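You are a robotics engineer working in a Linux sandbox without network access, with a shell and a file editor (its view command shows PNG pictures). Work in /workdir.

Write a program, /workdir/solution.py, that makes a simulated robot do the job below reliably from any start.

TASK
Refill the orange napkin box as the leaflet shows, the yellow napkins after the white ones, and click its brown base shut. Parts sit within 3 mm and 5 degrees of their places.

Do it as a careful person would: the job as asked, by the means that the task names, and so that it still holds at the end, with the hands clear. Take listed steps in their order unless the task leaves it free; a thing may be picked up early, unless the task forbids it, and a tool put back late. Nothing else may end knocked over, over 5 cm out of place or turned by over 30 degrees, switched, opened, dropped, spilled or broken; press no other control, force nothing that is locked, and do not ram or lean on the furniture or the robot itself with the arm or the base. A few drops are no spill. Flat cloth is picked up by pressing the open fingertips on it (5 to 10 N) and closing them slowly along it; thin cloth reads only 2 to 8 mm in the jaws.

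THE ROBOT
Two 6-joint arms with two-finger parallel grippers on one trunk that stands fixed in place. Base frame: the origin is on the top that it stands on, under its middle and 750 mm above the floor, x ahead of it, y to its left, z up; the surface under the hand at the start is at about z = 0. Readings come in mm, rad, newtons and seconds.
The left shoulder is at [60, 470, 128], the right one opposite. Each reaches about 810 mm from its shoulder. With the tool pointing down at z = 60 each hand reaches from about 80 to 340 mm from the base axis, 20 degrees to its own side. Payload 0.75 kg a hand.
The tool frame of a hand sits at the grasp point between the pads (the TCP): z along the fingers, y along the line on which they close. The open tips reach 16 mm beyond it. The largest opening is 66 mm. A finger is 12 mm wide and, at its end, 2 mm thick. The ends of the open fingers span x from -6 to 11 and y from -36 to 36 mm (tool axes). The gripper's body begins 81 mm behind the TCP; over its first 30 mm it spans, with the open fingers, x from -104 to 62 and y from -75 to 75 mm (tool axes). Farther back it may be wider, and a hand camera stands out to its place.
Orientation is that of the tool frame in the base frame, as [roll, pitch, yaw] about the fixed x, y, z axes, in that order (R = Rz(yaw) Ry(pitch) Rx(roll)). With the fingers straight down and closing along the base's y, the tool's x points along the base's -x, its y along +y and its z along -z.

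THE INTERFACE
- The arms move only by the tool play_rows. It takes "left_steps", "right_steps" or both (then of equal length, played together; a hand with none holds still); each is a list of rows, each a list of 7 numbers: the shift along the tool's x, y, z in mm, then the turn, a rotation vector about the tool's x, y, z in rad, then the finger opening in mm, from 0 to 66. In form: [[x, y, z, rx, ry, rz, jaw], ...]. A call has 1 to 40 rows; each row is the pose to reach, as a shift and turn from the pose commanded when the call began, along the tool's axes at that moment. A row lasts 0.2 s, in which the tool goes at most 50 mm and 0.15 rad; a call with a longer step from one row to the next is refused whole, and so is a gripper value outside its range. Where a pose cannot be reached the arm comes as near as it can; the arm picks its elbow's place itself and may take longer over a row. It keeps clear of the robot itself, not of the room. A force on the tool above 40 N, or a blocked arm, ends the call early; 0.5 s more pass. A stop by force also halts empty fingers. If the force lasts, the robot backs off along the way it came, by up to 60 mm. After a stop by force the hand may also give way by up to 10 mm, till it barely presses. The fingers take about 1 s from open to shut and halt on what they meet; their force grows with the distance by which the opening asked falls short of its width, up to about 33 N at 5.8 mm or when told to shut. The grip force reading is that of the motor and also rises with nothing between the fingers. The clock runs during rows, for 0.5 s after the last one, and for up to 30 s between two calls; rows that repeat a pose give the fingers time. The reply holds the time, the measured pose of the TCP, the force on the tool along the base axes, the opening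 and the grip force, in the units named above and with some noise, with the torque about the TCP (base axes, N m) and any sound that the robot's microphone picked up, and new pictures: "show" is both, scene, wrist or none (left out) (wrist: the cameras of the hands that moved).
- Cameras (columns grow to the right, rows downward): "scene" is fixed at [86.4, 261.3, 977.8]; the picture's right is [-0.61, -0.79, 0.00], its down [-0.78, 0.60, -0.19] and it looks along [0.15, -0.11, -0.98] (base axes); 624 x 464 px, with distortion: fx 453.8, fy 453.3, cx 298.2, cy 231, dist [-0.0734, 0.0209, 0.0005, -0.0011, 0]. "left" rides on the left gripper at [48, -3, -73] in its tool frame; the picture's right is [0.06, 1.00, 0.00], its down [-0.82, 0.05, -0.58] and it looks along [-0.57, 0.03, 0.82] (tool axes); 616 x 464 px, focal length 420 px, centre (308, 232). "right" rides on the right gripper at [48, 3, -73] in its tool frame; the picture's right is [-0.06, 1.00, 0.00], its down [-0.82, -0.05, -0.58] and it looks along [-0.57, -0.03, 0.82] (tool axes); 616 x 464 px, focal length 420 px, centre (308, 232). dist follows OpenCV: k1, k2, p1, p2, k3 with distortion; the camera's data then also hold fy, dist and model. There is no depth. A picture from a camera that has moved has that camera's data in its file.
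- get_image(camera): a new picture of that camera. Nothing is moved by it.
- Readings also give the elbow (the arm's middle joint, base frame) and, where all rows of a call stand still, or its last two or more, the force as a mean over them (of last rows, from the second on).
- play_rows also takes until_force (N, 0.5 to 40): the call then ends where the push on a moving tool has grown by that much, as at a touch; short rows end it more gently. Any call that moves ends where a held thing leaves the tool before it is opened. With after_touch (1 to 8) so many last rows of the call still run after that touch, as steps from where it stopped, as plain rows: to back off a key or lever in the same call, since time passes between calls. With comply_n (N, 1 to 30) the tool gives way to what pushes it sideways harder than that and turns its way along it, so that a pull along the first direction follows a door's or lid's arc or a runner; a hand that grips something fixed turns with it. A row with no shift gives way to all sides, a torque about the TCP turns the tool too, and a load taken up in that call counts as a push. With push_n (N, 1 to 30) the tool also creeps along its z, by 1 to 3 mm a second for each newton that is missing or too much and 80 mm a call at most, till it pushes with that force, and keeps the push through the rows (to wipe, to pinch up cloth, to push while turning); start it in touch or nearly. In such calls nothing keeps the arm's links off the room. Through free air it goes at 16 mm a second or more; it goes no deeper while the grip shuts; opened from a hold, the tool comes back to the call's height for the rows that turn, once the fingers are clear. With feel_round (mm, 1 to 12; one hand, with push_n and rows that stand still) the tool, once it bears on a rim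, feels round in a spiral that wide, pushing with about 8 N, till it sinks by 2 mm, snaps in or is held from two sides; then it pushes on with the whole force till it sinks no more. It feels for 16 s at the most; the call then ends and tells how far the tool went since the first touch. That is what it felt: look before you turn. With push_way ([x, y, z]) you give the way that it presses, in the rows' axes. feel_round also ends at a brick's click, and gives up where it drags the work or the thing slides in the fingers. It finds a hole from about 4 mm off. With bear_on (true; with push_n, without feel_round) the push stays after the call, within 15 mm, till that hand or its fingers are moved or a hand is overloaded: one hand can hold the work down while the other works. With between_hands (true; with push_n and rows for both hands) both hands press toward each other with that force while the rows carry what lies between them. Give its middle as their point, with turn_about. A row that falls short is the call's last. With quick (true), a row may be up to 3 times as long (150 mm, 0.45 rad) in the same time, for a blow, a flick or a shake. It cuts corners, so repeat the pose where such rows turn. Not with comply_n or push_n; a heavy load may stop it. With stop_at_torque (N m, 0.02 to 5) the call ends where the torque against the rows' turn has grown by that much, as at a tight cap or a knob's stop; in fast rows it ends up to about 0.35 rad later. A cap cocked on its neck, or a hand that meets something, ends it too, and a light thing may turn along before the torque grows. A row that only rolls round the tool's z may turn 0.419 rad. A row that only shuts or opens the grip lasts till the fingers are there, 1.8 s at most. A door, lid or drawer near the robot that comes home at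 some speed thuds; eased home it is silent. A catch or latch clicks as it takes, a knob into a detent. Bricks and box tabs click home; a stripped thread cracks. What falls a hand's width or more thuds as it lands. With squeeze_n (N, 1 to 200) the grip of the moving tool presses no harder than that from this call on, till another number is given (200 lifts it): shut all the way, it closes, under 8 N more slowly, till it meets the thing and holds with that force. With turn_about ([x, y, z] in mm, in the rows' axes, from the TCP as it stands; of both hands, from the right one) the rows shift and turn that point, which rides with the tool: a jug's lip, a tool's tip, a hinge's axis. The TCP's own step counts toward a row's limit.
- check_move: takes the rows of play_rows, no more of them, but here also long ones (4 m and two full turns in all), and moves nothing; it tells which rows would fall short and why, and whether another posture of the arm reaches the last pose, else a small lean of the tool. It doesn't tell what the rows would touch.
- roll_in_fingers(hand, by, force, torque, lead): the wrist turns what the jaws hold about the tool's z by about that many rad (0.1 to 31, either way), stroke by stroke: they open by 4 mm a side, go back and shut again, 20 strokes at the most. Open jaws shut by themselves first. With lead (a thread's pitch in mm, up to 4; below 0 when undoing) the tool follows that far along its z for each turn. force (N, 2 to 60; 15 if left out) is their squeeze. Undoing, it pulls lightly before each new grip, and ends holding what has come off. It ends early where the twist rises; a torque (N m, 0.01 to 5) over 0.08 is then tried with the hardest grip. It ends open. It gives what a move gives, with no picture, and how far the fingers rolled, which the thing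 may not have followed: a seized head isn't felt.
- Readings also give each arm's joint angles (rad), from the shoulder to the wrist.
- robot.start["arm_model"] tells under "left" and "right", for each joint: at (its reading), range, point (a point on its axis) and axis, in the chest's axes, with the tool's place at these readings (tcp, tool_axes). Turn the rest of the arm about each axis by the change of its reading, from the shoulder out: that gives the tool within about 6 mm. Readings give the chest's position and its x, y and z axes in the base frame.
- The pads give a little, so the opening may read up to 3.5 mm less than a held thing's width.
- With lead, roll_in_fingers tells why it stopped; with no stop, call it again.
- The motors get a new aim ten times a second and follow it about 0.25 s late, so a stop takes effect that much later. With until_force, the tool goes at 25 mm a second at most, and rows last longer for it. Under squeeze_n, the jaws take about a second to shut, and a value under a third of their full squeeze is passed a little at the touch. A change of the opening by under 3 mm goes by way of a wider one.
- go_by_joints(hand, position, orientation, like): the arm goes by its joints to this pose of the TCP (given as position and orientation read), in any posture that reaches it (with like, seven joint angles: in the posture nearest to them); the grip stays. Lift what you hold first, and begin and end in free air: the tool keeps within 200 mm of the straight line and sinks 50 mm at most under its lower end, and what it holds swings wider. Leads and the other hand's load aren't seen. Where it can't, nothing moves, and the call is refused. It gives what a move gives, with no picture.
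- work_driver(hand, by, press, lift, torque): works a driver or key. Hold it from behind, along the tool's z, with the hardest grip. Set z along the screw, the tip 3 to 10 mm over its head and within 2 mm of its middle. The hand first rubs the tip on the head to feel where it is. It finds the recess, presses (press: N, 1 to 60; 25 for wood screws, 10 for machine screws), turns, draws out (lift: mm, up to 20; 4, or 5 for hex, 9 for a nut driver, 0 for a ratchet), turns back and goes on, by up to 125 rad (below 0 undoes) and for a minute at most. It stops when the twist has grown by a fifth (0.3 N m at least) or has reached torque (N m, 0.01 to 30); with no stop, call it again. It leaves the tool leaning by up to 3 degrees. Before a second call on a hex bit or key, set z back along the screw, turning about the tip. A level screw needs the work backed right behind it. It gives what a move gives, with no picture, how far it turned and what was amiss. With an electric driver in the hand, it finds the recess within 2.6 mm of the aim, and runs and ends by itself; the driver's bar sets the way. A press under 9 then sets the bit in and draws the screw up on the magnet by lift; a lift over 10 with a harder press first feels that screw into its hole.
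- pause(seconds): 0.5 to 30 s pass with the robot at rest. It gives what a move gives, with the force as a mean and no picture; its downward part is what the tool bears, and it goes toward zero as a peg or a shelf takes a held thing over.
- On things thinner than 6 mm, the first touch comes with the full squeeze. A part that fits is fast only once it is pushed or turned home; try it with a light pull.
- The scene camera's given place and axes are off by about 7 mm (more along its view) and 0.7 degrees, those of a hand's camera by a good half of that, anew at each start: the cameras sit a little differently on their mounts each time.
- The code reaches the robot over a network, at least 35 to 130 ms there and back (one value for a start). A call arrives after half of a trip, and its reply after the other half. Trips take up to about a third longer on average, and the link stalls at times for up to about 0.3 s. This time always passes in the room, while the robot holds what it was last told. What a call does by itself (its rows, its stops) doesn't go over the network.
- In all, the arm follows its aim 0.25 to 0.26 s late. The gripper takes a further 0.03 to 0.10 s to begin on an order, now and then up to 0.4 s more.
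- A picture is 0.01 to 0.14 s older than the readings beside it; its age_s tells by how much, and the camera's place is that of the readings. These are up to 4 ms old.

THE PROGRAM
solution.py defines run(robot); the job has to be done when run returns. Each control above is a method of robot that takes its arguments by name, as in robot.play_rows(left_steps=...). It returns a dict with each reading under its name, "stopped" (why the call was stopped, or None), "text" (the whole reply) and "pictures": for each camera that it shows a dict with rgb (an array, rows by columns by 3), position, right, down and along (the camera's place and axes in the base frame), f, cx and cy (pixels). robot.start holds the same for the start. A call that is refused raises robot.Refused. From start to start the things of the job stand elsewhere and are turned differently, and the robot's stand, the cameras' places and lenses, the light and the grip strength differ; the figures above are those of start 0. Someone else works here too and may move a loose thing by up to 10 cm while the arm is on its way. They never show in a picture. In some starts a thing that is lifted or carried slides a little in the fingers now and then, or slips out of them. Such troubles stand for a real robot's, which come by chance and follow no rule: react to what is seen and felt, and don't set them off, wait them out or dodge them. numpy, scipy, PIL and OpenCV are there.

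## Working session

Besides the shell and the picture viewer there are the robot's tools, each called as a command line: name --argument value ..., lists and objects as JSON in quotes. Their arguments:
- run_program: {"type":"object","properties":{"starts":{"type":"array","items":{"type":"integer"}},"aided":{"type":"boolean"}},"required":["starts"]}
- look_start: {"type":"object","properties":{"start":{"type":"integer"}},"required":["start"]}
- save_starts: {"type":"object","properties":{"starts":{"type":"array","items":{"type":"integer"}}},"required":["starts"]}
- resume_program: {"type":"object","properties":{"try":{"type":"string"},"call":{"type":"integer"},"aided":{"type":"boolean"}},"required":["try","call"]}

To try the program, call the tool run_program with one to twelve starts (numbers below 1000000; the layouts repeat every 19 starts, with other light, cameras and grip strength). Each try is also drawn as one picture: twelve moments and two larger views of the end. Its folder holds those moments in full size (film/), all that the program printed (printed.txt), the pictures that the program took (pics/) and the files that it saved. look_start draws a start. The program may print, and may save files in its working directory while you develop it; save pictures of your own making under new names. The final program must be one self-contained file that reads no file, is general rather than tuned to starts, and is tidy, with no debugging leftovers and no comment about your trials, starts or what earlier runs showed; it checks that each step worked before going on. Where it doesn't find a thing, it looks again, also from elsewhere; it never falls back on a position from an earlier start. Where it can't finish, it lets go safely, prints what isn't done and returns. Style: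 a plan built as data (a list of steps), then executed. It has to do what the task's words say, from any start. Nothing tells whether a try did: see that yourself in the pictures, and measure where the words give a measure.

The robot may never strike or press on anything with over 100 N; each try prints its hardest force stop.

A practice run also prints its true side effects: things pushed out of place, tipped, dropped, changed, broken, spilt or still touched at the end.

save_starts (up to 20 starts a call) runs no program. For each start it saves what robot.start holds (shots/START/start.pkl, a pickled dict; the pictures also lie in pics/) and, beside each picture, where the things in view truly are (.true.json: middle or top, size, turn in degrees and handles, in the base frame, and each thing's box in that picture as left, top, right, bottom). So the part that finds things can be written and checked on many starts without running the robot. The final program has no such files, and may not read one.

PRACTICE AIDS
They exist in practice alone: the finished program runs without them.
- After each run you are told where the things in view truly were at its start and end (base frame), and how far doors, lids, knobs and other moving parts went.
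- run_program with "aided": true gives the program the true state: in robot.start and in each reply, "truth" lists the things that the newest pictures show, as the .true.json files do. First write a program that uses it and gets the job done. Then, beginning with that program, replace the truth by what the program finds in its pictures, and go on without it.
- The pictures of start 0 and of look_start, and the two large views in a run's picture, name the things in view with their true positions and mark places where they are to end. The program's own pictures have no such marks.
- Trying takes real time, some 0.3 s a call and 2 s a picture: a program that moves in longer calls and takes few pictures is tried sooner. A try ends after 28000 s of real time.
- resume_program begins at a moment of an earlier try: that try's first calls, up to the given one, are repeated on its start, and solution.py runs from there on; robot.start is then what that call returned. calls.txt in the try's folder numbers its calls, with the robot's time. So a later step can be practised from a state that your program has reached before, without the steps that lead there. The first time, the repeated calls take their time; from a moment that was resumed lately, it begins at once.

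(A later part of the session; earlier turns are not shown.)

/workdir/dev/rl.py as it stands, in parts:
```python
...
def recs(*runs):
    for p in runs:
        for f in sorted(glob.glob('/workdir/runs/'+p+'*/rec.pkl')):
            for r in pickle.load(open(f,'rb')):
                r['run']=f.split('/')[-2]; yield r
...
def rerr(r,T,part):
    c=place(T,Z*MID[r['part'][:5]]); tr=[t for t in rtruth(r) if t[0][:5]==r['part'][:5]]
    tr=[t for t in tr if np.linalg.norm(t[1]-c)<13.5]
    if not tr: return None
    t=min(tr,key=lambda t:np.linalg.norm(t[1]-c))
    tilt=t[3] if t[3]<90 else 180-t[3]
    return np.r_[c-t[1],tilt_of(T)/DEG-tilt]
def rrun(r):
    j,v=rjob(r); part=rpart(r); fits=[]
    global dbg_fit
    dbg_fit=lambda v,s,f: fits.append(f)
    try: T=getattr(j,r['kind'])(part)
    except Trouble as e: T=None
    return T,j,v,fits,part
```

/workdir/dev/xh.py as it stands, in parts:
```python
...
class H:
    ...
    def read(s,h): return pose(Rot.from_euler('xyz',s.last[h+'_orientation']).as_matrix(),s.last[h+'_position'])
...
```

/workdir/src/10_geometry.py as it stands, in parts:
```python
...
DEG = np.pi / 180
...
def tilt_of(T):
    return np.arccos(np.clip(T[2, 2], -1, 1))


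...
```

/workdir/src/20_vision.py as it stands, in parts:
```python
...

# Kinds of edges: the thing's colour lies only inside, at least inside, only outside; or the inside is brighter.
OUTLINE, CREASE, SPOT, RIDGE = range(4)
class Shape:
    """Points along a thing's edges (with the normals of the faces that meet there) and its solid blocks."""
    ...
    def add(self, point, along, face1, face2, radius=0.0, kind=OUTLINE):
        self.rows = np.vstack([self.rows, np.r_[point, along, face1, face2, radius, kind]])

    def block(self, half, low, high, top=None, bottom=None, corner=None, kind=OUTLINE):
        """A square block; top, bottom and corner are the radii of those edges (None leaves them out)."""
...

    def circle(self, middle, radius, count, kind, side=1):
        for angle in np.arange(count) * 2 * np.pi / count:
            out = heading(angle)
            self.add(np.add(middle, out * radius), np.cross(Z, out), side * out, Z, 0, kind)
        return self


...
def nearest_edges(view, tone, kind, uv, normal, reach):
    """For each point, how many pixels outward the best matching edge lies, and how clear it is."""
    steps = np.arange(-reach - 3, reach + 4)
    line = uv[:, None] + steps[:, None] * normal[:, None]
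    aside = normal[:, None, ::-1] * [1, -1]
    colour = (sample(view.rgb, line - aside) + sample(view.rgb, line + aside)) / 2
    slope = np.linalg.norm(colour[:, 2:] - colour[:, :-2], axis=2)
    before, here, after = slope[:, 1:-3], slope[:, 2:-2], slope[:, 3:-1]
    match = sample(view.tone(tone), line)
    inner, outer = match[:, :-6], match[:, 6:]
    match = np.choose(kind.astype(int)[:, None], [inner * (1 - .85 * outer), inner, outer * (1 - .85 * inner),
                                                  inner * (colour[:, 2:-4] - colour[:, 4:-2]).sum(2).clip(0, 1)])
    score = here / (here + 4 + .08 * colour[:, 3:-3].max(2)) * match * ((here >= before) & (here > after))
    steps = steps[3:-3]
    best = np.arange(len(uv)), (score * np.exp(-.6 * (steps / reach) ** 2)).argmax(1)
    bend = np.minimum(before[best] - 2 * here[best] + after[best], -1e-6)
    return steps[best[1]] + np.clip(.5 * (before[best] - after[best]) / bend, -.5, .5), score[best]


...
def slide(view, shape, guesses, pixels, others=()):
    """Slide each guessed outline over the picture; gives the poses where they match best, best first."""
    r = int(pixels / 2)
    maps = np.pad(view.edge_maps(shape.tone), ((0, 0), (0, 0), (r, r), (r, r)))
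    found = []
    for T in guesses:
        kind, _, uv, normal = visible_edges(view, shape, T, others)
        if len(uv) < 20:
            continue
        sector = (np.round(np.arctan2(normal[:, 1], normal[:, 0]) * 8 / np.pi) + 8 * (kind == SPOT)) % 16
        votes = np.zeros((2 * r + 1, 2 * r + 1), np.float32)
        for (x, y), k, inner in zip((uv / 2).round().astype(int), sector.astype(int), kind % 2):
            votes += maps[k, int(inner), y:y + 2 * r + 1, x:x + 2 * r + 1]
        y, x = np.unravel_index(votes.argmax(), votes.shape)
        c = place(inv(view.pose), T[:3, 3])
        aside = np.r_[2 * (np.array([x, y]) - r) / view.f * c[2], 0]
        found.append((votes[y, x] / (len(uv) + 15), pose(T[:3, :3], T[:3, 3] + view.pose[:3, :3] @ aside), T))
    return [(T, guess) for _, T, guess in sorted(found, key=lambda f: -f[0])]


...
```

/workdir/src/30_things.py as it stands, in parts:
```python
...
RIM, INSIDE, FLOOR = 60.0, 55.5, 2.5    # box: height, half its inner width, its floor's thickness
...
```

```bash
cd /workdir && cat src/45_routes.py src/50_job.py
```

```text
# ---------------------------------------------------------------- postures and routes

def looking(target, azimuth, elevation, distance):
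    """The tool pose from which its camera sees the target from that direction and distance."""
    ahead, pitch = heading(azimuth), elevation + 35 * DEG
    sight = ahead * np.cos(elevation) - Z * np.sin(elevation)
    R = axes(ahead * np.cos(pitch) - Z * np.sin(pitch), -ahead * np.sin(pitch) - Z * np.cos(pitch))
    return pose(R, target - sight * (distance - 87))


class Room:
    """What stands about the arms. `board` is the refill board's frame: at its pedestal, x toward the rack."""

    def __init__(self, board):
        self.board = board

    def crowding(self, points, other):
        """By how many mm these points come too near the trunk, the leaflet, the rack or the other arm."""
        x, y, z = points.T
        off_rack = np.maximum(np.abs(place(inv(self.board), points) - RACK_MIDDLE) - RACK_HALF, 0)
        return max(0, 105 - np.hypot(x, y).min(), (x - self.board[0, 3] - 80 - .5 * z).max(),
                   25 - np.linalg.norm(off_rack[2:], axis=1).min(),
                   75 - np.linalg.norm(points[:, None] - other, axis=2).min(initial=np.inf))

    def rate(self, arm, poses, other=np.zeros((0, 3))):
        """A cost for passing through the poses, low where the arm is at ease and has room; and its first posture."""
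        cost = 0
        first = q = arm.chain.posture(poses[0])
        for T in poses:
            before, (q, miss) = q, arm.chain.solve(T, q)
            limit = np.minimum(q - arm.chain.low, arm.chain.high - q).min()
            cost = max(cost, miss + 12 * max(0, .5 - q[4]) + 8 * max(0, .4 - limit) + 2 * max(0, .9 - q[2])
                       + self.crowding(arm.body(q), other) / 6 + np.abs(q - before).max())
        return cost, first

    def go(self, arm, options, other, height=150):
        """Travel to the first pose of the easiest list of poses; earlier lists are preferred."""
        rated = [(*self.rate(arm, poses, other), poses[0]) for poses in options]
        cost, q, T = rated[np.argmin([cost + .2 * k + .3 * np.abs(q - arm.q).max()
                                      for k, (cost, q, _) in enumerate(rated)])]
        dbg('go', arm.hand, cost, (q / DEG).round())  #D
        if cost > 15:
            raise Trouble(f'the {arm.hand} arm cannot get there')
        self.travel(arm, T, q, other, height)

    def travel(self, arm, T, q, other, height, load=()):
        """Go to pose T in a posture near q, with hand and load above that height on the way."""
        routes = []
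        for extra in (0, 40, 90):
            first, last = (arm.chain.solve(shift(z=max(0, height + extra - arm.body(k, load)[:, 2].min()))
                                           @ arm.chain.tool(k)[0], k)[0] for k in (arm.q, arm.chain.solve(T, q)[0]))
            for lean in (0, .25, .5):
                via = (first + last) / 2 - lean * np.eye(6)[1]
                bodies = [arm.body(k, load) for k in np.vstack([np.linspace(first, via, 8), np.linspace(via, last, 8)])]
                cost = sum(max(0, height - 8 - b[:, 2].min()) + self.crowding(b, other) for b in bodies)
                routes.append((cost + extra / 5 + 30 * lean, first, [via, last] if lean else [last]))
        cost, first, stops = min(routes, key=lambda route: route[0])
        dbg('  route', cost, len(stops))  #D
        if np.abs(first - arm.q).max() > .01:
            arm.follow(np.linspace(arm.q, first, 4)[1:])
        for stop in stops:
            arm.swing(stop)
        arm.settle(T)


# ---------------------------------------------------------------- the job

class Job:
    """What is known of the scene, and the skills that all the steps share."""

    def __init__(self, robot):
        self.robot = robot
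        self.left, self.right = Arm(robot, 'left'), Arm(robot, 'right')
        self.room = self.box = None
        self.grip = None        # the left tool in the carried part's frame, as planned
        self.held = None        # the carried part in the left tool's frame, as seen
        self.way_back = None    # how to put the carried part down where it was
        self.setbacks = 0       # in the current step; each one changes the side from which the box is watched

    def others(self, arm):
        other = self.left if arm is self.right else self.right
        return other.body(other.q)

    def holding(self, part):
        return self.left.jaw == 0 and abs(self.left.width - part.width) < 4.5

    # ------------------------------------------------------------ looking

    def look_at(self, arm, target, elevation=55 * DEG):
        """Bring the open hand to where its camera has a point in view."""
        azimuth = np.arctan2(*(target - arm.chain.point[0])[1::-1])
        self.room.go(arm, [[looking(target, azimuth + a * DEG, e, 300)]
                           for e in (elevation, elevation - 15 * DEG) for a in (0, 30, -30)], self.others(arm))
        if arm.jaw not in (0, 66):
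            arm.grip(66)

    def park(self, arm):
        """Move a hand out of the other's way and out of the scene camera's view of the work."""
        side = np.sign(arm.chain.point[0, 1])
        self.room.go(arm, [[looking(np.array([380, 430 * side, 60]), 0, 55 * DEG, 330)]], self.others(arm))

    def from_above(self, shape, z, picture=None):
        """The pose of a level thing as the scene camera has it, roughly."""
        picture = picture or self.robot.get_image(camera='scene')['pictures']['scene']
        return levelled(hunt(View(picture), shape, np.array([280, 50, z]), (200, 360), [99, 99, 3, .01, .01, .2]).T)

    def sight(self, arm, shape, T, yaw_doubt=1.0):
        """Find a level thing near pose T with a hand's camera, and correct that arm's joint offsets by it."""
        view = arm.view()
        fit = locate(view, shape, around(T, (-15, 0, 15), (-8, 0, 8), (-4, 4)), 130, [40, 40, 25, .1, .1, .2])
        if fit.share < .7:
            fit = max(fit, hunt(view, shape, T[:3, 3], (110, 110), [60, 60, 15, .1, .1, .2]), key=lambda f: f.merit)
        dbg('sight', arm.hand, fit.share, fit.count, d6(gap(fit.T, T)))  #D
        if fit.merit < .45:
            return None
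        seen = squared_to(fit.T, yaw_of(T))
        if shape is LIFTER:
            return seen
        moved = np.linalg.norm(gap(seen, T)[:3]) > 45 or abs(gap(seen, T)[5]) > 10 * DEG
        return levelled(arm.learn_turn(seen, levelled(T), [.3 * DEG, .3 * DEG, 1.0 if moved else yaw_doubt]))

    def search(self, arm, shape, T, name, yaw_doubt=1.0):
        """Look for a thing where it should be, then where the scene camera suggests, then round about."""
        for aside in ((0, 0), None, (-70, 70), (70, 70), (70, -70), (-70, -70)):
            if aside is None:
                self.park(self.right)
                self.park(self.left)
            spot = self.from_above(shape, T[2, 3]) if aside is None else shift(*aside) @ T
            self.look_at(arm, spot[:3, 3] + 20 * Z)
            found = self.sight(arm, shape, spot, yaw_doubt if aside == (0, 0) else 1.0)
            if found is not None:
                return found
        raise Trouble(f'the {name} is not to be seen')

    def survey(self):
        picture = None if self.setbacks else self.robot.start['pictures']['scene']
        box, base = self.from_above(BOX, 0, picture), squared_to(self.from_above(BASE, PEDESTAL, picture), np.pi / 2)
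        self.room = Room(shift(z=-base[2, 3]) @ base)
        for arm in (self.left, self.right):
            arm.swing(arm.q)
        self.box = self.search(self.right, BOX, box, 'orange box', .8 * DEG)
        base = squared_to(self.search(self.left, BASE, base, 'brown base', .8 * DEG), np.pi / 2)
        self.room.board = shift(z=-PEDESTAL) @ base
        dbg('offsets', self.left.chain.offsets / DEG, self.right.chain.offsets / DEG)  #D

    def post(self, other):
        """Post the right camera across the box from the left hand, turned so that its fingers reach the box too."""
        turns = np.roll([0, 20, -20, 40, -40, 60, -60], -(self.setbacks % 3)) * DEG
        views = [looking(place(self.box, RIM * Z), yaw_of(self.box) + np.pi + a, e * DEG, 280)
                 for e in (48, 36) for a in turns]
        self.room.go(self.right, [[T] for T in views], other)
        if self.right.jaw < 66:
            self.right.grip(66)
        box = self.sight(self.right, BOX, self.box)
        if box is None or np.linalg.norm(gap(box, self.box)[:3] * [1, 1, 0]) > 35 or abs(gap(box, self.box)[5]) > .2:
            raise Trouble('the box is no longer where it was')
        self.box = box

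    def watch(self, part):
        """The carried part's pose in the box's frame, as the right camera sees the two."""
        view = self.right.view()
        guess = self.left.tool @ self.held
        hand = hand_blocks(part.width), guess @ self.grip
        box = locate(view, BOX, around(self.box, yaws=(-3, 0, 3)), 50, [15, 15, .2, .003, .003, .1],
                     [(part.shape.solids, guess), hand], tries=2)
        hiding, doubt = [(BOX_WALLS, box.T), hand], [15, 15, 15, .1, .1, .1]
        fit = locate(view, part.shape, around(guess, (-12, 0, 12), (-4, 0, 4), (-2, 2)), 70, doubt, hiding)
        kept = locate(view, part.shape, [guess], 24, [1.2, 1.2, 1.2, .01, .01, .03], hiding)
        if kept.merit > fit.merit - .06:
            fit = kept
        if fit.share < .5:
            slid = [hand[1] @ TIPS @ spin(Y, a * DEG) @ inv(TIPS) @ inv(self.grip) for a in range(-24, 25, 6)]
            fit = max(fit, locate(view, part.shape, [T for S in slid for T in around(S, (-12, 0, 12))], 70, doubt,
                                  hiding, tries=6), key=lambda f: f.merit)
        dbg('  watch', box.share, box.count, d6(gap(box.T, self.box)), '|', fit.share, fit.count, d6(gap(fit.T, guess)))  #D
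        if box.share < .45 or fit.share < .4 or not self.holding(part):
            raise Trouble(f'lost sight of the {part.name} or the box')
        self.box, self.held = box.T, inv(self.left.tool) @ fit.T
        return inv(self.box) @ fit.T

    def measure(self, part):
        """The pose, in the box's frame, of a part that lies in or on the box; None if it is not there."""
        view = self.right.view()
        home = shift(z=part.floor)
        loose = [15, 15, 15, .02, .02, .1]
        box = locate(view, BOX, around(self.box, (-8, 0, 8), (-3, 0, 3)), 50, loose,
                     [(part.shape.solids, self.box @ home)], tries=2).T
        fit = locate(view, part.shape, [box @ home], 12, part.play, [(BOX_WALLS, box)])
        if fit.share < .8:
            fit = max(fit, locate(view, part.shape, [box @ T for T in part.askew], 44, [9, 9, 9, .1, .1, .1],
                                  [(BOX_WALLS, box)]), key=lambda f: f.merit)
        box = refine(view, BOX, box, loose, [(part.shape.solids, fit.T)], reaches=(4, 3, 2, 2))
        dbg('MEASURE', box.share, fit.share, fit.count, d6(gap(inv(box.T) @ fit.T, home)), 'box moved', d6(gap(box.T, self.box)))  #D
        dbg_truth('wad', 'lifter', 'brown')  #D
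        if box.share < .5:
            raise Trouble('the box is no longer where it was')
        self.box = box.T
        seen = squared_to(inv(box.T) @ fit.T, 0)
        return seen if fit.share > .55 and seen[2, 3] > part.floor - WAD_THICK / 2 else None

    # ------------------------------------------------------------ carrying a part into the box

    def choose(self, part, grips, sources=()):
        """The easiest grip and side of the box. Gives the part's pose at the pick and the postures at both ends."""
        plans = []
        for grip, penalty in grips:
            picks = [(*self.room.rate(self.left, part.way_out(T @ grip)), T) for T in sources]
            for box in (T for T in quarters(self.box) if T[1, 0] < .4):
                cost, last = self.room.rate(self.left, [box @ T @ grip for T in part.way_in])
                plans += [(penalty + cost + more + .4 * np.abs(last - first).max(), grip, box, source, first, last)
                          for more, first, source in picks or [(0, self.left.q, None)]]
        cost, self.grip, self.box, source, first, last = min(plans, key=lambda plan: plan[0])
        dbg('choose', cost, (first / DEG).round(), (last / DEG).round(), 'side', yaw_of(self.box) / DEG)  #D
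        if cost > 20:
            raise Trouble(f'the left arm cannot bring the {part.name} to the box')
        return source, first, last

    def peek(self, part, source, q):
        """A close look at a part, with the hand turned as it will grip."""
        self.room.travel(self.left, part.way_out(source @ self.grip)[0], q, self.others(self.left), part.clear)
        return self.left.view()

    def pinch(self, part, approach, lift):
        """Shut the fingers on a part and lift it."""
        self.left.grip(0)
        dbg('width', self.left.width)  #D
        if not self.holding(part):
            self.left.grip(part.gape)
            self.left.move(approach)
            raise Trouble(f'the fingers missed the {part.name}')
        part.touched = True
        self.held, self.way_back = inv(self.grip), (part, self.left.q, self.left.tool, approach, lift)
        self.left.move(*lift)

    def tool_for(self, goal):
        """The left tool's pose that puts the carried part at that pose in the box's frame."""
        return self.box @ goal @ inv(self.held)

    def steer(self, part, goal, within):
        for _ in range(5):
            self.left.settle(self.tool_for(goal))
            miss = gap(self.watch(part), goal)
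            dbg('steer miss', d6(miss))  #D
            if np.linalg.norm(miss * [.7, 1, .4, 40, 40, 40]) < within:
                return
        if np.linalg.norm(miss[:2]) > 2.5 * within:
            raise Trouble(f'the {part.name} does not come to rest over the box')

    def lower(self, part, mouth, rest, within):
        """Lower the part into the box; where it arrives off its place, lift it and aim again."""
        self.steer(part, mouth, 1.8)
        for attempt in range(4):
            self.left.move(self.tool_for(rest), free=False)
            held, seen = self.held, self.watch(part)
            miss = gap(seen, rest)
            dbg('rest miss', d6(miss))  #D
            on_rim = miss[2] > 7
            if np.linalg.norm(miss[:3] / within) < 1 + .25 * attempt or (attempt == 3 and not on_rim):
                return seen
            self.held = held if on_rim else self.held
            self.left.move(self.tool_for(mouth), free=False)
            if on_rim:
                self.steer(part, mouth, 1.5)
            else:
                self.left.settle(self.tool_for(mouth), 2)
        raise Trouble(f'the {part.name} does not go down into the box')

    def load(self, part):
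        """Bring a part to its place in the box, from wherever an earlier attempt has left it."""
        left = self.left
        if not self.holding(part) and part.touched:
            self.post(self.others(self.right))
            if self.measure(part) is not None:
                return part.straighten(self)
        if self.holding(part):
            source, first, last = self.choose(part, [(self.grip, 0)])
        else:
            if left.jaw < 66:
                left.grip(66)
            source, first, last = self.choose(part, part.grips, part.find(self))
        self.post(np.vstack([left.body(last, place(inv(self.grip), part.corners)), left.body(first)]))
        if source is not None:
            part.pick(self, source, first)
        self.room.travel(left, self.tool_for(part.way_in[0]), last, self.others(left), part.clear,
                         place(self.held, part.corners))
        self.watch(part)
        part.insert(self)
        part.straighten(self)

    # ------------------------------------------------------------ the right hand's touches

    def touch(self, start, act):
        """Bring the shut right fingertips over a point of the box, do something there, and go back to watch."""
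        right, post = self.right, self.right.tool
        if self.room.crowding(self.left.body(self.left.q), place(self.box, TOUCH_SPACE)):
            self.park(self.left)

        def tips(point):
            return pose(post[:3, :3], place(self.box, point)) @ inv(TIPS)
        above = tips(np.r_[start[:2], RIM + 60])
        right.move(above, jaw=5)
        right.settle(tips(start), 2)
        act(right, tips)
        right.move(pose(post[:3, :3], np.r_[right.tool[:2, 3], above[2, 3]]), free=False)
        right.settle(post, jaw=66)

    def dab(self, at, by, depth):
        """Drag what lies at a point along by that much, under a light touch."""
        def act(right, tips):
            give = right.chain.tool(right.q)[1][:3] @ right.wind_up()
            lean = shift(*give * depth / -give[2])
            right.move(tips(at), lean @ tips(at), free=False)
            dbg('  dab', by, lean[:3, 3], right.reply['right_contact_force'])  #D
            right.move(lean @ tips(at + by), tips(at + by), tips(at + by + 12 * Z), free=False, pace=.6)
        self.touch(at + 10 * Z, act)

    def shove(self, side, start, end, height):
        """Push inward from one side of the box, between two distances from its middle."""
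        def act(right, tips):
            right.move(tips(side * start + height * Z))
            right.move(tips(side * end + height * Z), free=False, pace=.3)
            right.move(tips(side * (end + 8) + (height + 3) * Z), free=False)
        self.touch(side * start + (height + 23) * Z, act)

    def click(self, base):
        """Press the base's middle, harder each time, till it snaps."""
        def act(right, tips):
            right.move(tips((RIM + 1) * Z), free=False, pace=.5)
            for force in (16, 23, 30):
                right.press(force)
                dbg('  press', force, right.reply['right_contact_force'], d6(gap(right.tool, tips((RIM + 3.5) * Z))))  #D
                if 'snap' in right.heard and force > 20:
                    break
        if self.setbacks:
            self.post(self.others(self.right))
            base.straighten(self)
        self.touch((RIM + 16) * Z, act)
        seen = self.measure(base)
        if seen is None or not base.home(seen, 0) or ('snap' not in self.right.heard and seen[2, 3] > RIM + .5):
            raise Trouble('the base did not snap in')

    # ------------------------------------------------------------ setbacks, and the end

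    def rise(self):
        """Lift both hands out of the work; an empty one first draws back along its fingers."""
        for arm in (self.right, self.left):
            arm.swing(arm.q)
            T = arm.tool
            if T[2, 3] < 150:
                T = T @ shift(z=-25) if arm is self.left and arm.jaw else T
                arm.move(T, shift(z=min(80, 165 - T[2, 3])) @ T, free=False)

    def recover(self):
        self.rise()
        if self.box is not None:
            self.park(self.left)
            self.box = squared_to(self.search(self.right, BOX, levelled(self.box), 'orange box'), yaw_of(self.box))

    def let_go(self):
        """Put a part that is still in the hand back where it came from."""
        self.rise()
        if self.way_back and self.holding(self.way_back[0]):
            part, q, grasp, approach, lift = self.way_back
            self.room.travel(self.left, lift[-1], q, self.others(self.left), part.clear, place(self.held, part.corners))
            self.left.move(*lift[-2::-1], grasp, free=False)
            self.left.grip(part.gape)
            self.left.move(approach)
            self.rise()

    def withdraw(self):
        self.park(self.left)
        self.park(self.right)


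TOUCH_SPACE = np.array([[x, y, z] for x in (-190, -90, 0) for y in (-110, 0, 110) for z in (100, 200, 300)])
```

```bash
cd /workdir && cat src/60_parts.py src/70_plan.py; cat dev/build.py dev/rl.py dev/ev.py dev/show.py dev/sum.sh
```

```text
# ---------------------------------------------------------------- the parts

def pinches(at, leans, penalty):
    """Grips from the side on a flat part's edge: the tool in the part's frame, and how much worse each is."""
    return [(shift(*at) @ spin(Z, lean * DEG) @ pose(axes(X, side * Y)) @ inv(TIPS), penalty * abs(lean) / 20)
            for lean in leans for side in (1, -1)]


class Part:
    """A square part whose underside is to lie at height `floor` in the box.

    `way_in` are its poses in the box's frame from hovering to letting go, `way_out` gives the tool's poses
    from the close look to the grasp. `width` is the jaws' reading on it, `gape` their opening beside it,
    `clear` the height at which it travels, and `knob` where it can be shoved: how far out and how high.
    """
    play = [5, 5, .3, .01, .01, .1]     # how far it may be off when it lies flat

    def __init__(self, name, shape, floor, half, thick):
        self.name, self.shape, self.floor, self.half, self.thick = name, shape, floor, half, thick
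        self.touched = False
        self.corners = [[x, y, z] for x in (-half, half) for y in (-half, half) for z in (0, thick)]
        self.askew = [shift(z=RIM)] + [T @ shift(INSIDE - 6, 0, floor) @ spin(Y, a * DEG) @ shift(x=-half)
                                       for T in quarters(np.eye(4)) for a in (8, 16, 24, 32)]

    def flat(self, seen):
        return tilt_of(seen) < 3 * DEG and abs(seen[2, 3] - self.floor) < 3

    def home(self, seen, attempt):
        return self.flat(seen) and np.linalg.norm(seen[:2, 3]) < 2.1 + .15 * attempt

    def nudge(self, job, seen, side, attempt):
        """Dab the part toward the middle, or shove it off the rim on that side."""
        edge, (reach, height) = place(seen, side * self.half), self.knob
        if self.flat(seen):
            job.dab(place(seen, self.thick * Z), seen[:3, 3] * [-1, -1, 0], 3.5 + .5 * attempt)
        elif edge[2] < RIM - 4:
            job.dab(place(seen, side * 12 + self.thick * Z), -2 * side, 4 + attempt)
        else:
            face = place(seen, side * reach + height * Z)
            job.shove(side, side @ face + 14, side @ (face - edge) + INSIDE + 1 - attempt, max(face[2], RIM + 4))

    def straighten(self, job):
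        """Nudge the part till it lies flat in the middle of the box."""
        for attempt in range(6):
            seen = job.measure(self)
            if seen is None:
                raise Trouble(f'the {self.name} is not in the box')
            if self.home(seen, attempt):
                return
            if attempt < 5:
                self.nudge(job, seen, max((X, -X, Y, -Y), key=lambda side: side @ place(seen, -40 * Z)), attempt)
        raise Trouble(f'the {self.name} does not lie flat in the middle of the box')


class Wad(Part):
    """Pinched by its top edge in the rack, stood aslant at the box's far wall and let down on the lower finger."""
    width, gape, clear, knob = 12.7, 36, 130, (WAD_HALF, 5)
    grips = pinches((19 - WAD_HALF, 0, WAD_THICK / 2), (0, 20, -20), .6)

    def __init__(self, tone, layer):
        # In the box only the top face is lit; in the rack the whole outline shows.
        top = Shape(tone).block(WAD_HALF - .3, 0, WAD_THICK, top=.7, kind=CREASE)
        super().__init__(tone + ' wad', top, FLOOR + layer * WAD_THICK, WAD_HALF, WAD_THICK)
        self.outline = Shape('pale' if tone == 'white' else tone).block(WAD_HALF, 0, WAD_THICK, .7, .7, .7)
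        slope, from_wall = ((40, 16), (31, 10), (23, 6))[layer]
        self.rest, self.last = shift(z=1.5) @ self.leaning(50, max(from_wall, 13)), self.leaning(slope, from_wall)
        self.way_in = [shift(z=RIM + 25 - self.floor) @ self.rest, self.rest]

    def leaning(self, slope, from_wall):
        return shift(INSIDE - from_wall, 0, self.floor) @ spin(Y, slope * DEG) @ shift(x=-WAD_HALF)

    def way_out(self, grasp):
        return [grasp @ shift(55, 0, -108), grasp]

    def find(self, job):
        board = job.room.board
        for aside in (0, -60, 60):
            job.look_at(job.left, place(board, RACK_MIDDLE + [aside, 0, 60]), 65 * DEG)
            slots = [board @ shift(RACK_MIDDLE[0] + x) @ STANDING for x in range(-96, 97, 12)]
            fit = locate(job.left.view(), self.outline, slots, 40, [20, 20, 6, .02, .02, .1], [(RACK, board)], 6)
            dbg('rack', fit.share, fit.count, place(inv(board), place(fit.T, Z * 7)))  #D
            if fit.share > .35:
                slot = level(*place(fit.T, WAD_THICK / 2 * Z)[:2], 0, yaw_of(board))
                return [T @ STANDING for T in quarters(slot)[::2]]
        raise Trouble(f'no {self.name} stands in the rack')

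    def pick(self, job, source, q):
        fit = locate(job.peek(self, source, q), self.outline, around(source, (-8, 0, 8), (-4, 0, 4)), 45,
                     [15, 15, 6, .01, .01, .1], [(RACK, job.room.board)])
        dbg('wad', fit.share, fit.count, d6(gap(fit.T, source)))  #D
        if fit.share < .35:
            raise Trouble(f'the {self.name} is no longer where it was')
        grasp = fit.T @ job.grip
        job.left.settle(shift(z=31) @ grasp, 3, jaw=self.gape)
        job.left.move(grasp)
        job.pinch(self, shift(z=31) @ grasp, [shift(z=120) @ grasp])

    def insert(self, job):
        seen = job.lower(self, shift(z=RIM + 3 - self.floor) @ self.rest, self.rest, [2.5, 1, 3.5])
        # The finger stays steeper than the wad, so drawing it out does not drag the wad onto the rim.
        left, back, edge = job.left, -(job.box @ self.rest)[:3, 0], -WAD_HALF * X
        down = place(self.last, edge) - place(seen, edge) + seen[:3, 2] * (40 - self.width) / 2
        T = shift(*job.box[:3, :3] @ (down * [1, 0, 1])) @ left.tool
        left.grip(40)
        left.move(T, pace=.4, free=False)
        left.move(shift(*back * 32) @ T, pace=.5, free=False)
        left.move(shift(*back * 75) @ T)


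class Lifter(Part):
    """Pinched by its ring and set down level."""
    width, gape, clear, knob = 44, 64, 85, (RING, 8)
    grips = [(shift(z=6.5) @ spin(Z, yaw * DEG) @ spin(Y, -lean * DEG) @ pose(axes(-Z, -X)) @ inv(TIPS),
              abs(yaw) / 50 + abs(lean - 25) / 12) for lean in (25, 12, 38, 50) for yaw in (0, 22, -22)]

    def __init__(self):
        super().__init__('lifter plate', LIFTER, FLOOR + 3 * WAD_THICK, 52, 2)
        self.way_in = [shift(z=RIM + 25), shift(z=self.floor)]

    def way_out(self, grasp):
        return [grasp @ shift(24, 0, -64), grasp]

    def find(self, job):
        return quarters(job.search(job.left, LIFTER, job.room.board @ shift(135, 0, BOARD), self.name))

    def pick(self, job, source, q):
        fit = locate(job.peek(self, source, q), LIFTER, around(source, (-5, 0, 5), (-3, 0, 3)), 50,
                     [15, 15, 6, .05, .05, .1])
        dbg('lifter', fit.share, fit.count, d6(gap(fit.T, source)))  #D
        if fit.share < .4:
            raise Trouble(f'the {self.name} is no longer where it was')
        grasp, board = fit.T @ job.grip, job.room.board
        job.left.settle(shift(z=22) @ grasp, 2.5)
        job.left.move(grasp)
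        away = board[:3, 0] * max(0, 145 - place(inv(board), fit.T[:3, 3])[0])      # from under the base
        job.pinch(self, shift(z=22) @ grasp, [shift(*step) @ grasp for step in (8 * Z, away + 8 * Z, away + 70 * Z)])

    def insert(self, job):
        job.lower(self, shift(z=RIM + 7), self.way_in[1], [1.6, 1.6, 4])
        left = job.left
        left.grip(self.gape)
        left.move(shift(z=50) @ left.tool)
        left.move(shift(*job.box[:3, 0] * -80 + 20 * Z) @ left.tool)


class Base(Part):
    """Pinched by an edge, hooked into the box's far corner aslant, let down on the rim and shoved home."""
    width, gape, clear = 11, 66, 90
    slope, depth = 20 * DEG, 13
    grips = pinches((depth - FLANGE, 0, -2.2), (0, 20, -20), 1)
    play = [5, 5, 5, .1, .1, .1]

    def __init__(self):
        super().__init__('brown base', BASE, RIM, FLANGE, 3.5)
        self.way_in = [self.hooked(-4, -3, 30, 4), self.hooked(0, 0, -4, 0), self.hooked(-45, 0, -21, 0)]
        self.corners = [[x, y, -SKIRT_DEPTH] for x, y, _ in self.corners]
        self.askew = [shift(z=RIM + 8)] + [T @ shift(z=RIM + 4.5) @ spin(Y, a * DEG)
                                           for T in quarters(np.eye(4)) for a in (4.5, 9)]

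    def hooked(self, x, y, z, roll):
        """The base aslant, with its skirt's far left corner that far from the box's inner corner at the rim."""
        return (shift(INSIDE + x, INSIDE + y, RIM + z) @ spin(X, -roll * DEG) @ spin(Y, self.slope)
                @ shift(-SKIRT, -SKIRT, SKIRT_DEPTH))

    def tipped(self, T):
        """From its pose on the pedestal, the base's pose once the lower finger has tipped it up."""
        return (T @ shift(self.depth - 2 - FLANGE, 0, -SKIRT_DEPTH - 5) @ spin(Y, self.slope)
                @ shift(FLANGE - self.depth, 0, 35.2))

    def way_out(self, grasp):
        return [shift(z=45) @ grasp @ shift(55, 0, -50), grasp]

    def find(self, job):
        return [self.tipped(T) for T in quarters(job.search(job.left, BASE, job.room.board @ shift(z=PEDESTAL), self.name))]

    def pick(self, job, source, q):
        left, lying = job.left, source @ inv(self.tipped(np.eye(4)))
        fit = locate(job.peek(self, source, q), BASE, around(lying, (-8, 0, 8), (-4, 0, 4), (-2, 2)), 70,
                     [20, 20, 10, .05, .05, .1])
        dbg('base', fit.share, fit.count, d6(gap(fit.T, lying)))  #D
        if fit.share < .45:
            raise Trouble(f'the {self.name} is no longer where it was')
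        lying = levelled(left.learn_turn(fit.T, lying, [.3 * DEG, .3 * DEG, 1]))
        grasp = self.tipped(lying) @ job.grip
        approach = shift(*lying[:3, 0] * -28) @ grasp
        left.settle(approach, 2.5)
        left.move(grasp)
        job.pinch(self, approach, [shift(z=70) @ grasp])

    def insert(self, job):
        left = job.left
        job.steer(self, self.hooked(-5, -3, 8, 4), 1.8)
        for goal in ((-5, -3, -4, 4), (-5, 1.5, -4, 4), (-5, 0, -4, 0), (-.5, 0, -4, 0)):
            left.move(job.tool_for(self.hooked(*goal)), free=False)
            miss = gap(job.watch(self), self.hooked(*goal))
            dbg('hook', d6(miss))  #D
        # The skirt catches on the lower finger: draw both back till the finger can sink beside the box.
        left.grip(56)
        T, back = left.tool, -job.box[:3, 0]
        left.move(shift(*back * 19) @ T, pace=.4, free=False)
        left.move(shift(*back * 19 - 17 * Z) @ T, pace=.4, jaw=62, free=False)
        left.move(shift(*back * 45 - 17 * Z) @ T, pace=.4, free=False)
        left.move(shift(*back * 60 + 60 * Z) @ T)

    def home(self, seen, attempt):
        return np.abs(seen[:2, 3]).max() < 2 and seen[2, 3] < RIM + 3 and tilt_of(seen) < 2 * DEG

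    def nudge(self, job, seen, side, attempt):
        """Shove the base from the side where it overhangs, so that its skirt drops into the box."""
        job.shove(side, FLANGE + 14 + max(0, side @ seen[:3, 3]), FLANGE + 5.5 - attempt, RIM + 1)


# ---------------------------------------------------------------- the plan

def make_plan():
    """The steps in the leaflet's order: what each is to achieve, the skill that does it, and on which part."""
    base = Base()
    return [
        ('find the orange box and the refill board', Job.survey),
        ('lay the first white wad in the box', Job.load, Wad('white', 0)),
        ('lay the second white wad in the box', Job.load, Wad('white', 1)),
        ('lay the yellow wad in the box', Job.load, Wad('yellow', 2)),
        ('lay the lifter plate on the wads', Job.load, Lifter()),
        ('set the brown base on the box', Job.load, base),
        ('click the base shut', Job.click, base),
        ('move the hands clear', Job.withdraw),
    ]


def attempt(job, goal, skill, *parts):
    """Carry out one step, starting afresh from what is seen after each setback."""
    for job.setbacks in range(ATTEMPTS):
        try:
            if job.setbacks:
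                job.recover()
            dbg('STEP', goal)  #D
            skill(job, *parts)
            return True
        except (Trouble, job.robot.Refused) as trouble:
            dbg('TROUBLE', trouble)  #D
            print(f'{goal}: {trouble}')
    return False


def run(robot):
    job, plan = Job(robot), make_plan()
    for done, step in enumerate(plan):
        if not attempt(job, *step):
            try:
                job.let_go()
            except (Trouble, robot.Refused) as trouble:
                print(f'could not clear the hands: {trouble}')
            print('Not done:', '; '.join(step[0] for step in plan[done:]))
            return
    print('The box is refilled and its base is shut.')


ATTEMPTS = 3
import sys,glob,re
def build(final=False,extra=None):
    parts=[open(f).read() for f in sorted(glob.glob('/workdir/src/*.py'))]
    s=''.join(parts)
    if final: return ''.join(l for l in s.splitlines(True) if not l.rstrip().endswith('#D'))
    s=parts[0]+open('/workdir/dev/dbg.py').read()+''.join(parts[1:])
    if extra: s+='\n'+open(extra).read()
    s+='''
_run=run
def run(robot):
    spy=Spy(robot)
    try: _run(spy)
    except Exception as e:
        import traceback; print('CRASH', repr(e), [(f.name, f.lineno) for f in traceback.extract_tb(e.__traceback__)][1:])
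    finally: spy.dump()
''' if 'def run(' in s else ''
    return s
if __name__=='__main__':
    a=sys.argv[1:] 
    open('/workdir/solution.py','w').write(build(a==['final'],a[0] if a and a[0]!='final' else None))
exec(open('/workdir/dev/lib.py').read())
def recs(*runs):
    for p in runs:
        for f in sorted(glob.glob('/workdir/runs/'+p+'*/rec.pkl')):
            for r in pickle.load(open(f,'rb')):
                r['run']=f.split('/')[-2]; yield r
def rview(r):
    v=View(r['pic'],r['grey']); v.pose=r['cam']; v.mask=r['mask']; return v
def rtruth(r):
    T=r['truth'] or []
    b=[t for t in T if t['name']=='orange napkin box']
    if not b: return []
    b=b[0]; out=[]
    yaw=b['yaw']*DEG; yaw+=np.round((yaw_of(r['box'])-yaw)/(np.pi/2))*np.pi/2
    B=level(*b['centre'][:2],b['centre'][2]-30,yaw)
    for t in T:
        if 'centre' in t and any(n in t['name'] for n in ('wad','lifter','brown')):
            d=place(inv(B),t['centre'])
            if np.hypot(*d[:2])<120: out.append((t['name'],d,(t['yaw']-b['yaw']+45)%90-45,t.get('tilt')))
    return out
def crop(v,fits,at,half=130,scale=3):
    im=dbg_draw(v,fits,scale); c=(v.project(at[None])[0]*scale).astype(int); h=half*scale
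    im=np.pad(im,((h,h),(h,h),(0,0))); return im[c[1]:c[1]+2*h,c[0]:c[0]+2*h][::-1,::-1].copy()
import types
def rpart(r):
    n=r['part']
    if 'wad' in n: return Wad(n.split()[0],int(round((r['floor']-FLOOR)/WAD_THICK)))
    return Lifter() if 'lifter' in n else Base()
def rjob(r):
    j=object.__new__(Job); v=rview(r)
    j.right=types.SimpleNamespace(view=lambda:v); j.left=types.SimpleNamespace(tool=r['tool'],jaw=0,width=r['width'])
    j.box,j.grip,j.held=r['box'],r['grip'],r['held']; j.watched=r.get('watched',0)
    return j,v
MID={'white':7,'yello':7,'lifte':7.15,'brown':-0.7}
def rerr(r,T,part):
    c=place(T,Z*MID[r['part'][:5]]); tr=[t for t in rtruth(r) if t[0][:5]==r['part'][:5]]
    tr=[t for t in tr if np.linalg.norm(t[1]-c)<13.5]
    if not tr: return None
    t=min(tr,key=lambda t:np.linalg.norm(t[1]-c))
    tilt=t[3] if t[3]<90 else 180-t[3]
    return np.r_[c-t[1],tilt_of(T)/DEG-tilt]
def rrun(r):
    j,v=rjob(r); part=rpart(r); fits=[]
    global dbg_fit
    dbg_fit=lambda v,s,f: fits.append(f)
    try: T=getattr(j,r['kind'])(part)
    except Trouble as e: T=None
    return T,j,v,fits,part
exec(open('/workdir/dev/rl.py').read())
kind,name,runs=sys.argv[1],sys.argv[2],sys.argv[3].split(',')
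verbose='-v' in sys.argv
E=[]; prev=None
for r in recs(*runs):
    if r['kind']==kind and name in r['part']:
        if kind=='watch' and prev and prev[0]==(r['run'],r['part'],r['floor']) and r['call']-prev[1]<12: r['held']=prev[2]
        T,j,v,fits,part=rrun(r); prev=(r['run'],r['part'],r['floor']),r['call'],j.held
        e=None if T is None else rerr(r,T,part)
        if e is not None: E.append(e)
        if verbose or e is None or np.abs(e[:2]).max()>2: print(r['run'],r['call'],'err',e,'share',[round(float(f.share),2) for f in fits],[int(f.count) for f in fits], None if T is None else T[:3,3])
E=np.array(E); np.set_printoptions(precision=2); print(len(E),'mean',E.mean(0),'sd',E.std(0),'max',np.abs(E).max(0))
exec(open('/workdir/dev/rl.py').read())
want=[a.split(':') for a in sys.argv[2:]]
ims=[]
for run,call in want:
    for r in recs(run):
        if r['call']==int(call):
            T,j,v,fits,part=rrun(r)
            ims.append(crop(v,fits[:1]+fits[1:][-1:],place(r["box"],T[:3,3] if T is not None else Z*62),half=115,scale=3)); ims[-1]=(255*(ims[-1]/255)**.7).astype(np.uint8)
grid(ims,int(sys.argv[1]),size=1600)
#!/bin/bash
# sum.sh RUN [pattern]: compact log
grep -E "${2:-STEP|TROUBLE|MEASURE|TEXT|width|choose|rest miss|press|sight}" /workdir/runs/$1*/dbg.txt | sed -e 's/\[ */[/g' -e 's/  */ /g' -e 's/box moved.*//' | cut -c1-${3:-170}
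```

```bash
cd /workdir && cat dev/lib.py dev/dbg.py dev/rec.py; python3 dev/show.py 2 015_start3:148 015_start9:190
```

```text
import sys; sys.path.insert(0,'/workdir/dev')
from build import build
exec(compile(build(),'sol','exec')); _DBG['on']=False
import pickle,json,glob
from PIL import Image
def rect(v,T,z,x0,x1,y0,y1,k=10,plane='xy'):
    a,b=np.meshgrid(np.arange(x0,x1,1/k),np.arange(y1,y0,-1/k))
    P=np.stack([a,b,a*0+z],-1) if plane=='xy' else np.stack([a*0+z,a,b],-1) if plane=='yz' else np.stack([a,a*0+z,b],-1)
    uv=v.project(place(T,P)).astype(np.float32)
    im=cv2.remap(v.raw,uv[...,0],uv[...,1],cv2.INTER_CUBIC); im=(255*np.clip(im/np.percentile(im,99),0,1)**.8).astype(np.uint8)
    for x in range(int(np.ceil(x0/5))*5,int(x1),5):
        for y in range(int(np.ceil(y0/5))*5,int(y1),5): cv2.circle(im,(int((x-x0)*k),int((y1-y)*k)),1,(0,255,255),-1)
    for x in range(int(np.ceil(x0/10))*10,int(x1),10): cv2.putText(im,str(x),(int((x-x0)*k),12),0,.4,(0,255,0))
    for y in range(int(np.ceil(y0/10))*10,int(y1),10): cv2.putText(im,str(y),(0,int((y1-y)*k)),0,.4,(0,255,0))
    return im
def tpose(t,z): return level(*t['centre'][:2],z,t['yaw']*DEG)
def grid(ims,cols,out='v/a.png',size=None):
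    h=max(i.shape[0] for i in ims); w=max(i.shape[1] for i in ims); G=np.zeros((h*((len(ims)+cols-1)//cols),w*cols,3),np.uint8)
    for k,i in enumerate(ims): G[k//cols*h:k//cols*h+i.shape[0],k%cols*w:k%cols*w+i.shape[1]]=i
    im=Image.fromarray(G)
    if size: im.thumbnail((size,size),Image.LANCZOS)
    im.save(out)
import pickle as _pk, os as _os
from PIL import Image as _Im
np.set_printoptions(precision=1, suppress=True, linewidth=200)
_DBG = {'n': 0, 'log': [], 'on': True, 'last': None, 'truth': {}, 'out': []}
def dbg_draw(view, fits, scale=2):
    im = cv2.resize(view.raw, None, fx=scale, fy=scale, interpolation=cv2.INTER_CUBIC).copy()
    for f in fits:
        if hasattr(f, 'dots'):
            for u, c in zip(*f.dots):
                cv2.circle(im, tuple(((u + .5) * scale - .5).round().astype(int).tolist()), 1, (0, 255, 0) if c > .3 else (255, 0, 255), -1)
    return im
def dbg_fit(view, shape, fit):
    if not _DBG['on']: return
    view.fits = getattr(view, 'fits', []) + [fit]
    if not hasattr(view, 'name'):
        _DBG['n'] += 1; view.name = 'fit_%03d_c%03d.jpg' % (_DBG['n'], len(_DBG['log']))
    _Im.fromarray(dbg_draw(view, view.fits)).save(view.name, quality=88)
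def dbg(*a):
    _DBG['out'].append(' '.join(['[%d]' % len(_DBG['log'])] + [str(np.round(x, 2) if isinstance(x, (float, np.floating)) else x) for x in a]))
def d6(d): return '%s %s' % (np.round(d[:3], 1), np.round(d[3:] / DEG, 1))
def dbg_truth(*names):
    T = _DBG['last'] or []
    box = [t for t in T if t['name'] == 'orange napkin box'] or _DBG.get('box')
    if not box: return
    _DBG['box'] = box; b = box[0]
    for t in T:
        if any(n in t['name'] for n in names) and 'centre' in t:
            d = np.subtract(t['centre'], b['centre'])
            if np.hypot(*d[:2]) < 150: dbg('   truth', t['name'], 'rel', d + [0, 0, 30], 'yaw', (t['yaw'] - b['yaw'] + 45) % 90 - 45, 'tilt', t['tilt'], 'box', b['centre'], b['yaw'])
class Spy:
    def __init__(s, robot):
        s._r = robot; s.start = robot.start; s.Refused = robot.Refused; _DBG['last'] = robot.start.get('truth')
    def __getattr__(s, name):
        f = getattr(s._r, name)
        def g(**k):
            r = f(**k); _DBG['log'].append((name, k, r))
            if r.get('truth'): _DBG['last'] = r['truth']
            extra = [l for l in r['text'].split('\n') if not l.startswith(('left_', 'right_', 'chest', 'time_s', 'left joints', 'right joints', 'stops so far', 'taken', 'truth', 'pictures'))]
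            if extra and name != 'check_move': dbg('   TEXT', extra)
            return r
        return g
    def dump(s): open('dbg.txt', 'w').write('\n'.join(_DBG['out']) + '\n'); _pk.dump((s.start, _DBG['log']), open('log.pkl', 'wb'))
# rec.py RUNDIR... : replay runs, record each watch/measure/sight with its picture and truth -> rec.pkl in the run's folder
import sys,glob,pickle,os,copy
for d in [d for p in sys.argv[1:] for d in sorted(glob.glob('/workdir/runs/'+p+'*'))]:
    if os.path.exists(d+'/rec.pkl'): continue
    start,log=pickle.load(open(d+'/log.pkl','rb'))
    class Stop(BaseException): pass
    class Replay:
        class Refused(Exception): pass
        def __init__(s): s.start=start; s.i=0
        def __getattr__(s,name):
            def g(**k):
                if s.i>=len(log): raise Stop
                if log[s.i][0]!=name: raise s.Refused('replayed')
                s.i+=1; return log[s.i-1][2]
            return g
    g={'__name__':'sol'}; exec(compile(open(d+'/solution.py').read(),'sol','exec'),g); g['_DBG']['on']=False
    R=Replay(); out=[]
    def wrap(name):
        f=getattr(g['Job'],name)
        def w(job,part):
            r=log[R.i][2]
            rec=dict(kind=name,call=R.i+1,part=part.name,floor=part.floor,pic=r['pictures']['right'],truth=r.get('truth'),cam=job.right.tool@job.right.mount,grey=job.right.grey,mask=job.right.mask,box=job.box,grip=job.grip,held=job.held,tool=job.left.tool,width=job.left.width,got=None)
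            out.append(rec); rec['got']=f(job,part); rec['box2']=job.box; return rec['got']
        setattr(g['Job'],name,w)
    wrap('watch'); wrap('measure')
    v0=g['Arm'].view
    def view(arm):
        v=v0(arm); f=sys._getframe(1)
        if f.f_code.co_name=='peek': f=f.f_back
        n,L=f.f_code.co_name,f.f_locals
        if n in('find','pick','sight'):
            job=L['self'] if n=='sight' else L['job']; r=log[R.i-1][2]
            out.append(dict(kind=n,call=R.i,part=L['shape'].tone if n=='sight' else L['self'].name,floor=getattr(L['self'],'floor',0),pic=r['pictures'][arm.hand],truth=r.get('truth'),cam=v.pose.copy(),grey=arm.grey,mask=arm.mask,board=job.room.board,source=L.get('source',L.get('T')),box=job.box))
        return v
    g['Arm'].view=view
    try: g['_run'](R)
    except Stop: pass
    pickle.dump(out,open(d+'/rec.pkl','wb')); print(d,len(out))
```

View /workdir/v/a.png

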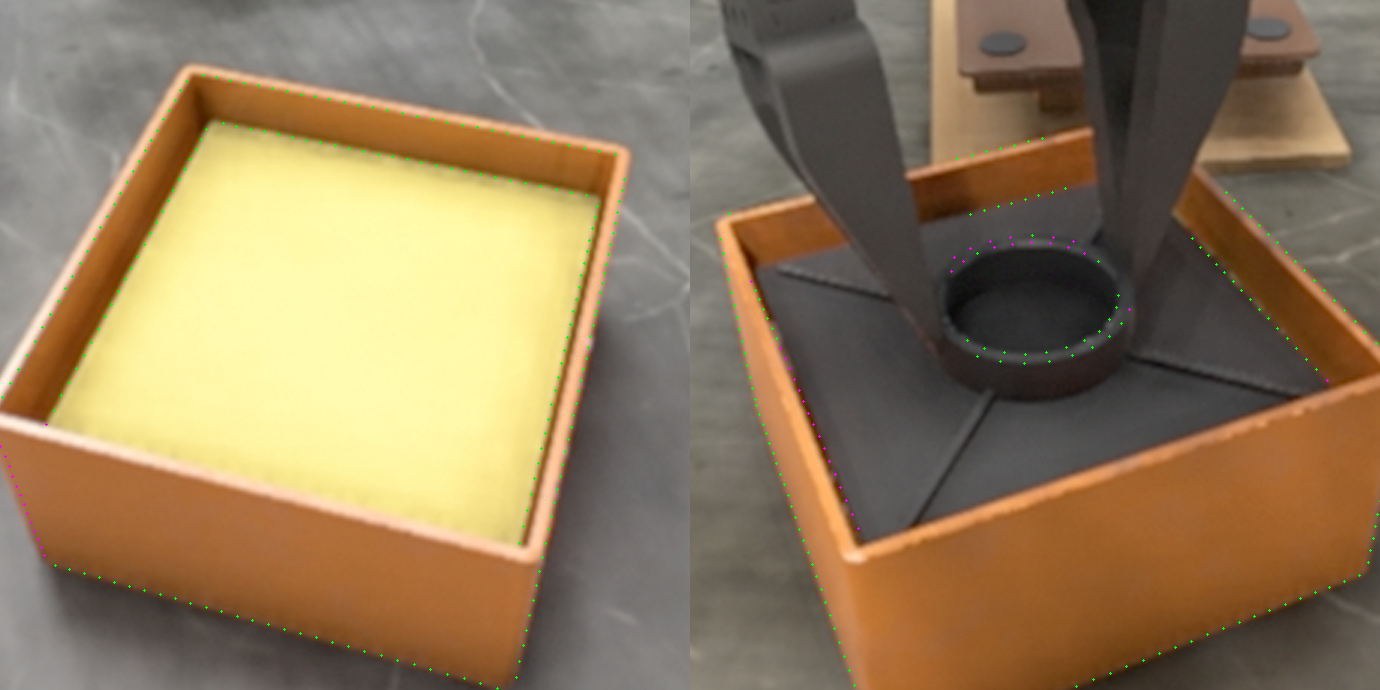

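```bash
cd /workdir && python3 - <<'E'
import re
p='src/20_vision.py'; s=open(p).read()
s=s.replace("""# Kinds of edges: the thing's colour lies only inside, at least inside, only outside; or the inside is brighter.""",
"""# Kinds of edges: the thing's colour lies only inside, at least inside, only outside, or outside a brighter ridge.""")
s=s.replace("inner * (colour[:, 2:-4] - colour[:, 4:-2]).sum(2).clip(0, 1)])","outer * (colour[:, 2:-4] - colour[:, 4:-2]).sum(2).clip(0, 1)])")
s=s.replace("8 * (kind == SPOT)","8 * (kind >= SPOT)")
s=s.replace("""    def circle(self,""","""    def square(self, half, z, kind, side=1):
        for out in (X, Y, -X, -Y):
            for u in np.linspace(4.5 - half, half - 4.5, int(half / 2)):
                self.add(out * half + np.cross(Z, out) * u + Z * z, np.cross(Z, out), side * out, Z, 0, kind)
        return self

    def circle(self,""")
open(p,'w').write(s)
E
cat > /tmp/evbox.py <<'E'
exec(open('/workdir/dev/rl.py').read())
import time
def mk(v):
    B=Shape('orange').block(58,0,RIM,top=.35 if v in 'OA' else None,bottom=1.7,corner=3.1)
    if v!='O': B.square(55.6,RIM,RIDGE,-1).square(57.9,RIM,RIDGE)
    return B
R=[r for r in recs('013','014','015') if r['kind']=='measure' and 'brown' not in r['part']]
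for v in sys.argv[1]:
    BOX=mk(v); E=[]; S=[]
    for r in R:
        T,j,vw,fits,part=rrun(r)
        e=None if T is None else rerr(r,T,part)
        S.append(fits[0].share)
        if e is not None and tilt_of(T)<3*DEG:
            E.append(e)
            if np.abs(e[:3]).max()>2.2: print('  ',r['run'],r['call'],r['part'],e)
    E=np.array(E); np.set_printoptions(precision=2); print(v,len(R),len(E),'mean',E.mean(0),'sd',E.std(0),'max',np.abs(E).max(0),'share',np.min(S),np.mean(S))
E
time python3 /tmp/evbox.py OAB
```

```text
   014_start10 149 lifter plate [2.8 1.5 1.9 1. ]
   015_start3 148 yellow wad [ 2.3 -0.4  5.8  0.3]
   015_start3 149 yellow wad [ 2.3 -0.4  5.8  0.3]
   015_start3 156 yellow wad [5.7 1.1 9.3 0.1]
   015_start3 164 yellow wad [ 2.  -0.4  5.4  0.1]
   015_start3 171 yellow wad [2.2 0.1 6.2 0.2]
   015_start3 178 yellow wad [ 2.1 -0.3  5.6  0.4]
   015_start3 185 yellow wad [ 3.1 -0.5  5.8  0.5]
O 160 84 mean [ 0.48 -0.03  1.03  0.25] sd [0.98 0.49 1.66 0.49] max [5.71 1.52 9.33 2.41] share 0.5983393 0.87649107
   014_start10 149 lifter plate [2.97 1.48 2.17 1.05]
A 160 81 mean [ 0.03 -0.06  0.56  0.16] sd [0.63 0.47 0.21 0.2 ] max [2.97 1.48 2.17 1.05] share 0.44399688 0.5669329
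   014_start10 149 lifter plate [3.21 1.5  2.66 0.8 ]
B 160 63 mean [-0.46 -0.16  0.69  0.24] sd [0.68 0.6  0.3  0.22] max [3.21 1.72 2.66 0.8 ] share 0.4056004 0.53712666
real	2m18.999s
user	2m13.774s
sys	0m9.002s
```

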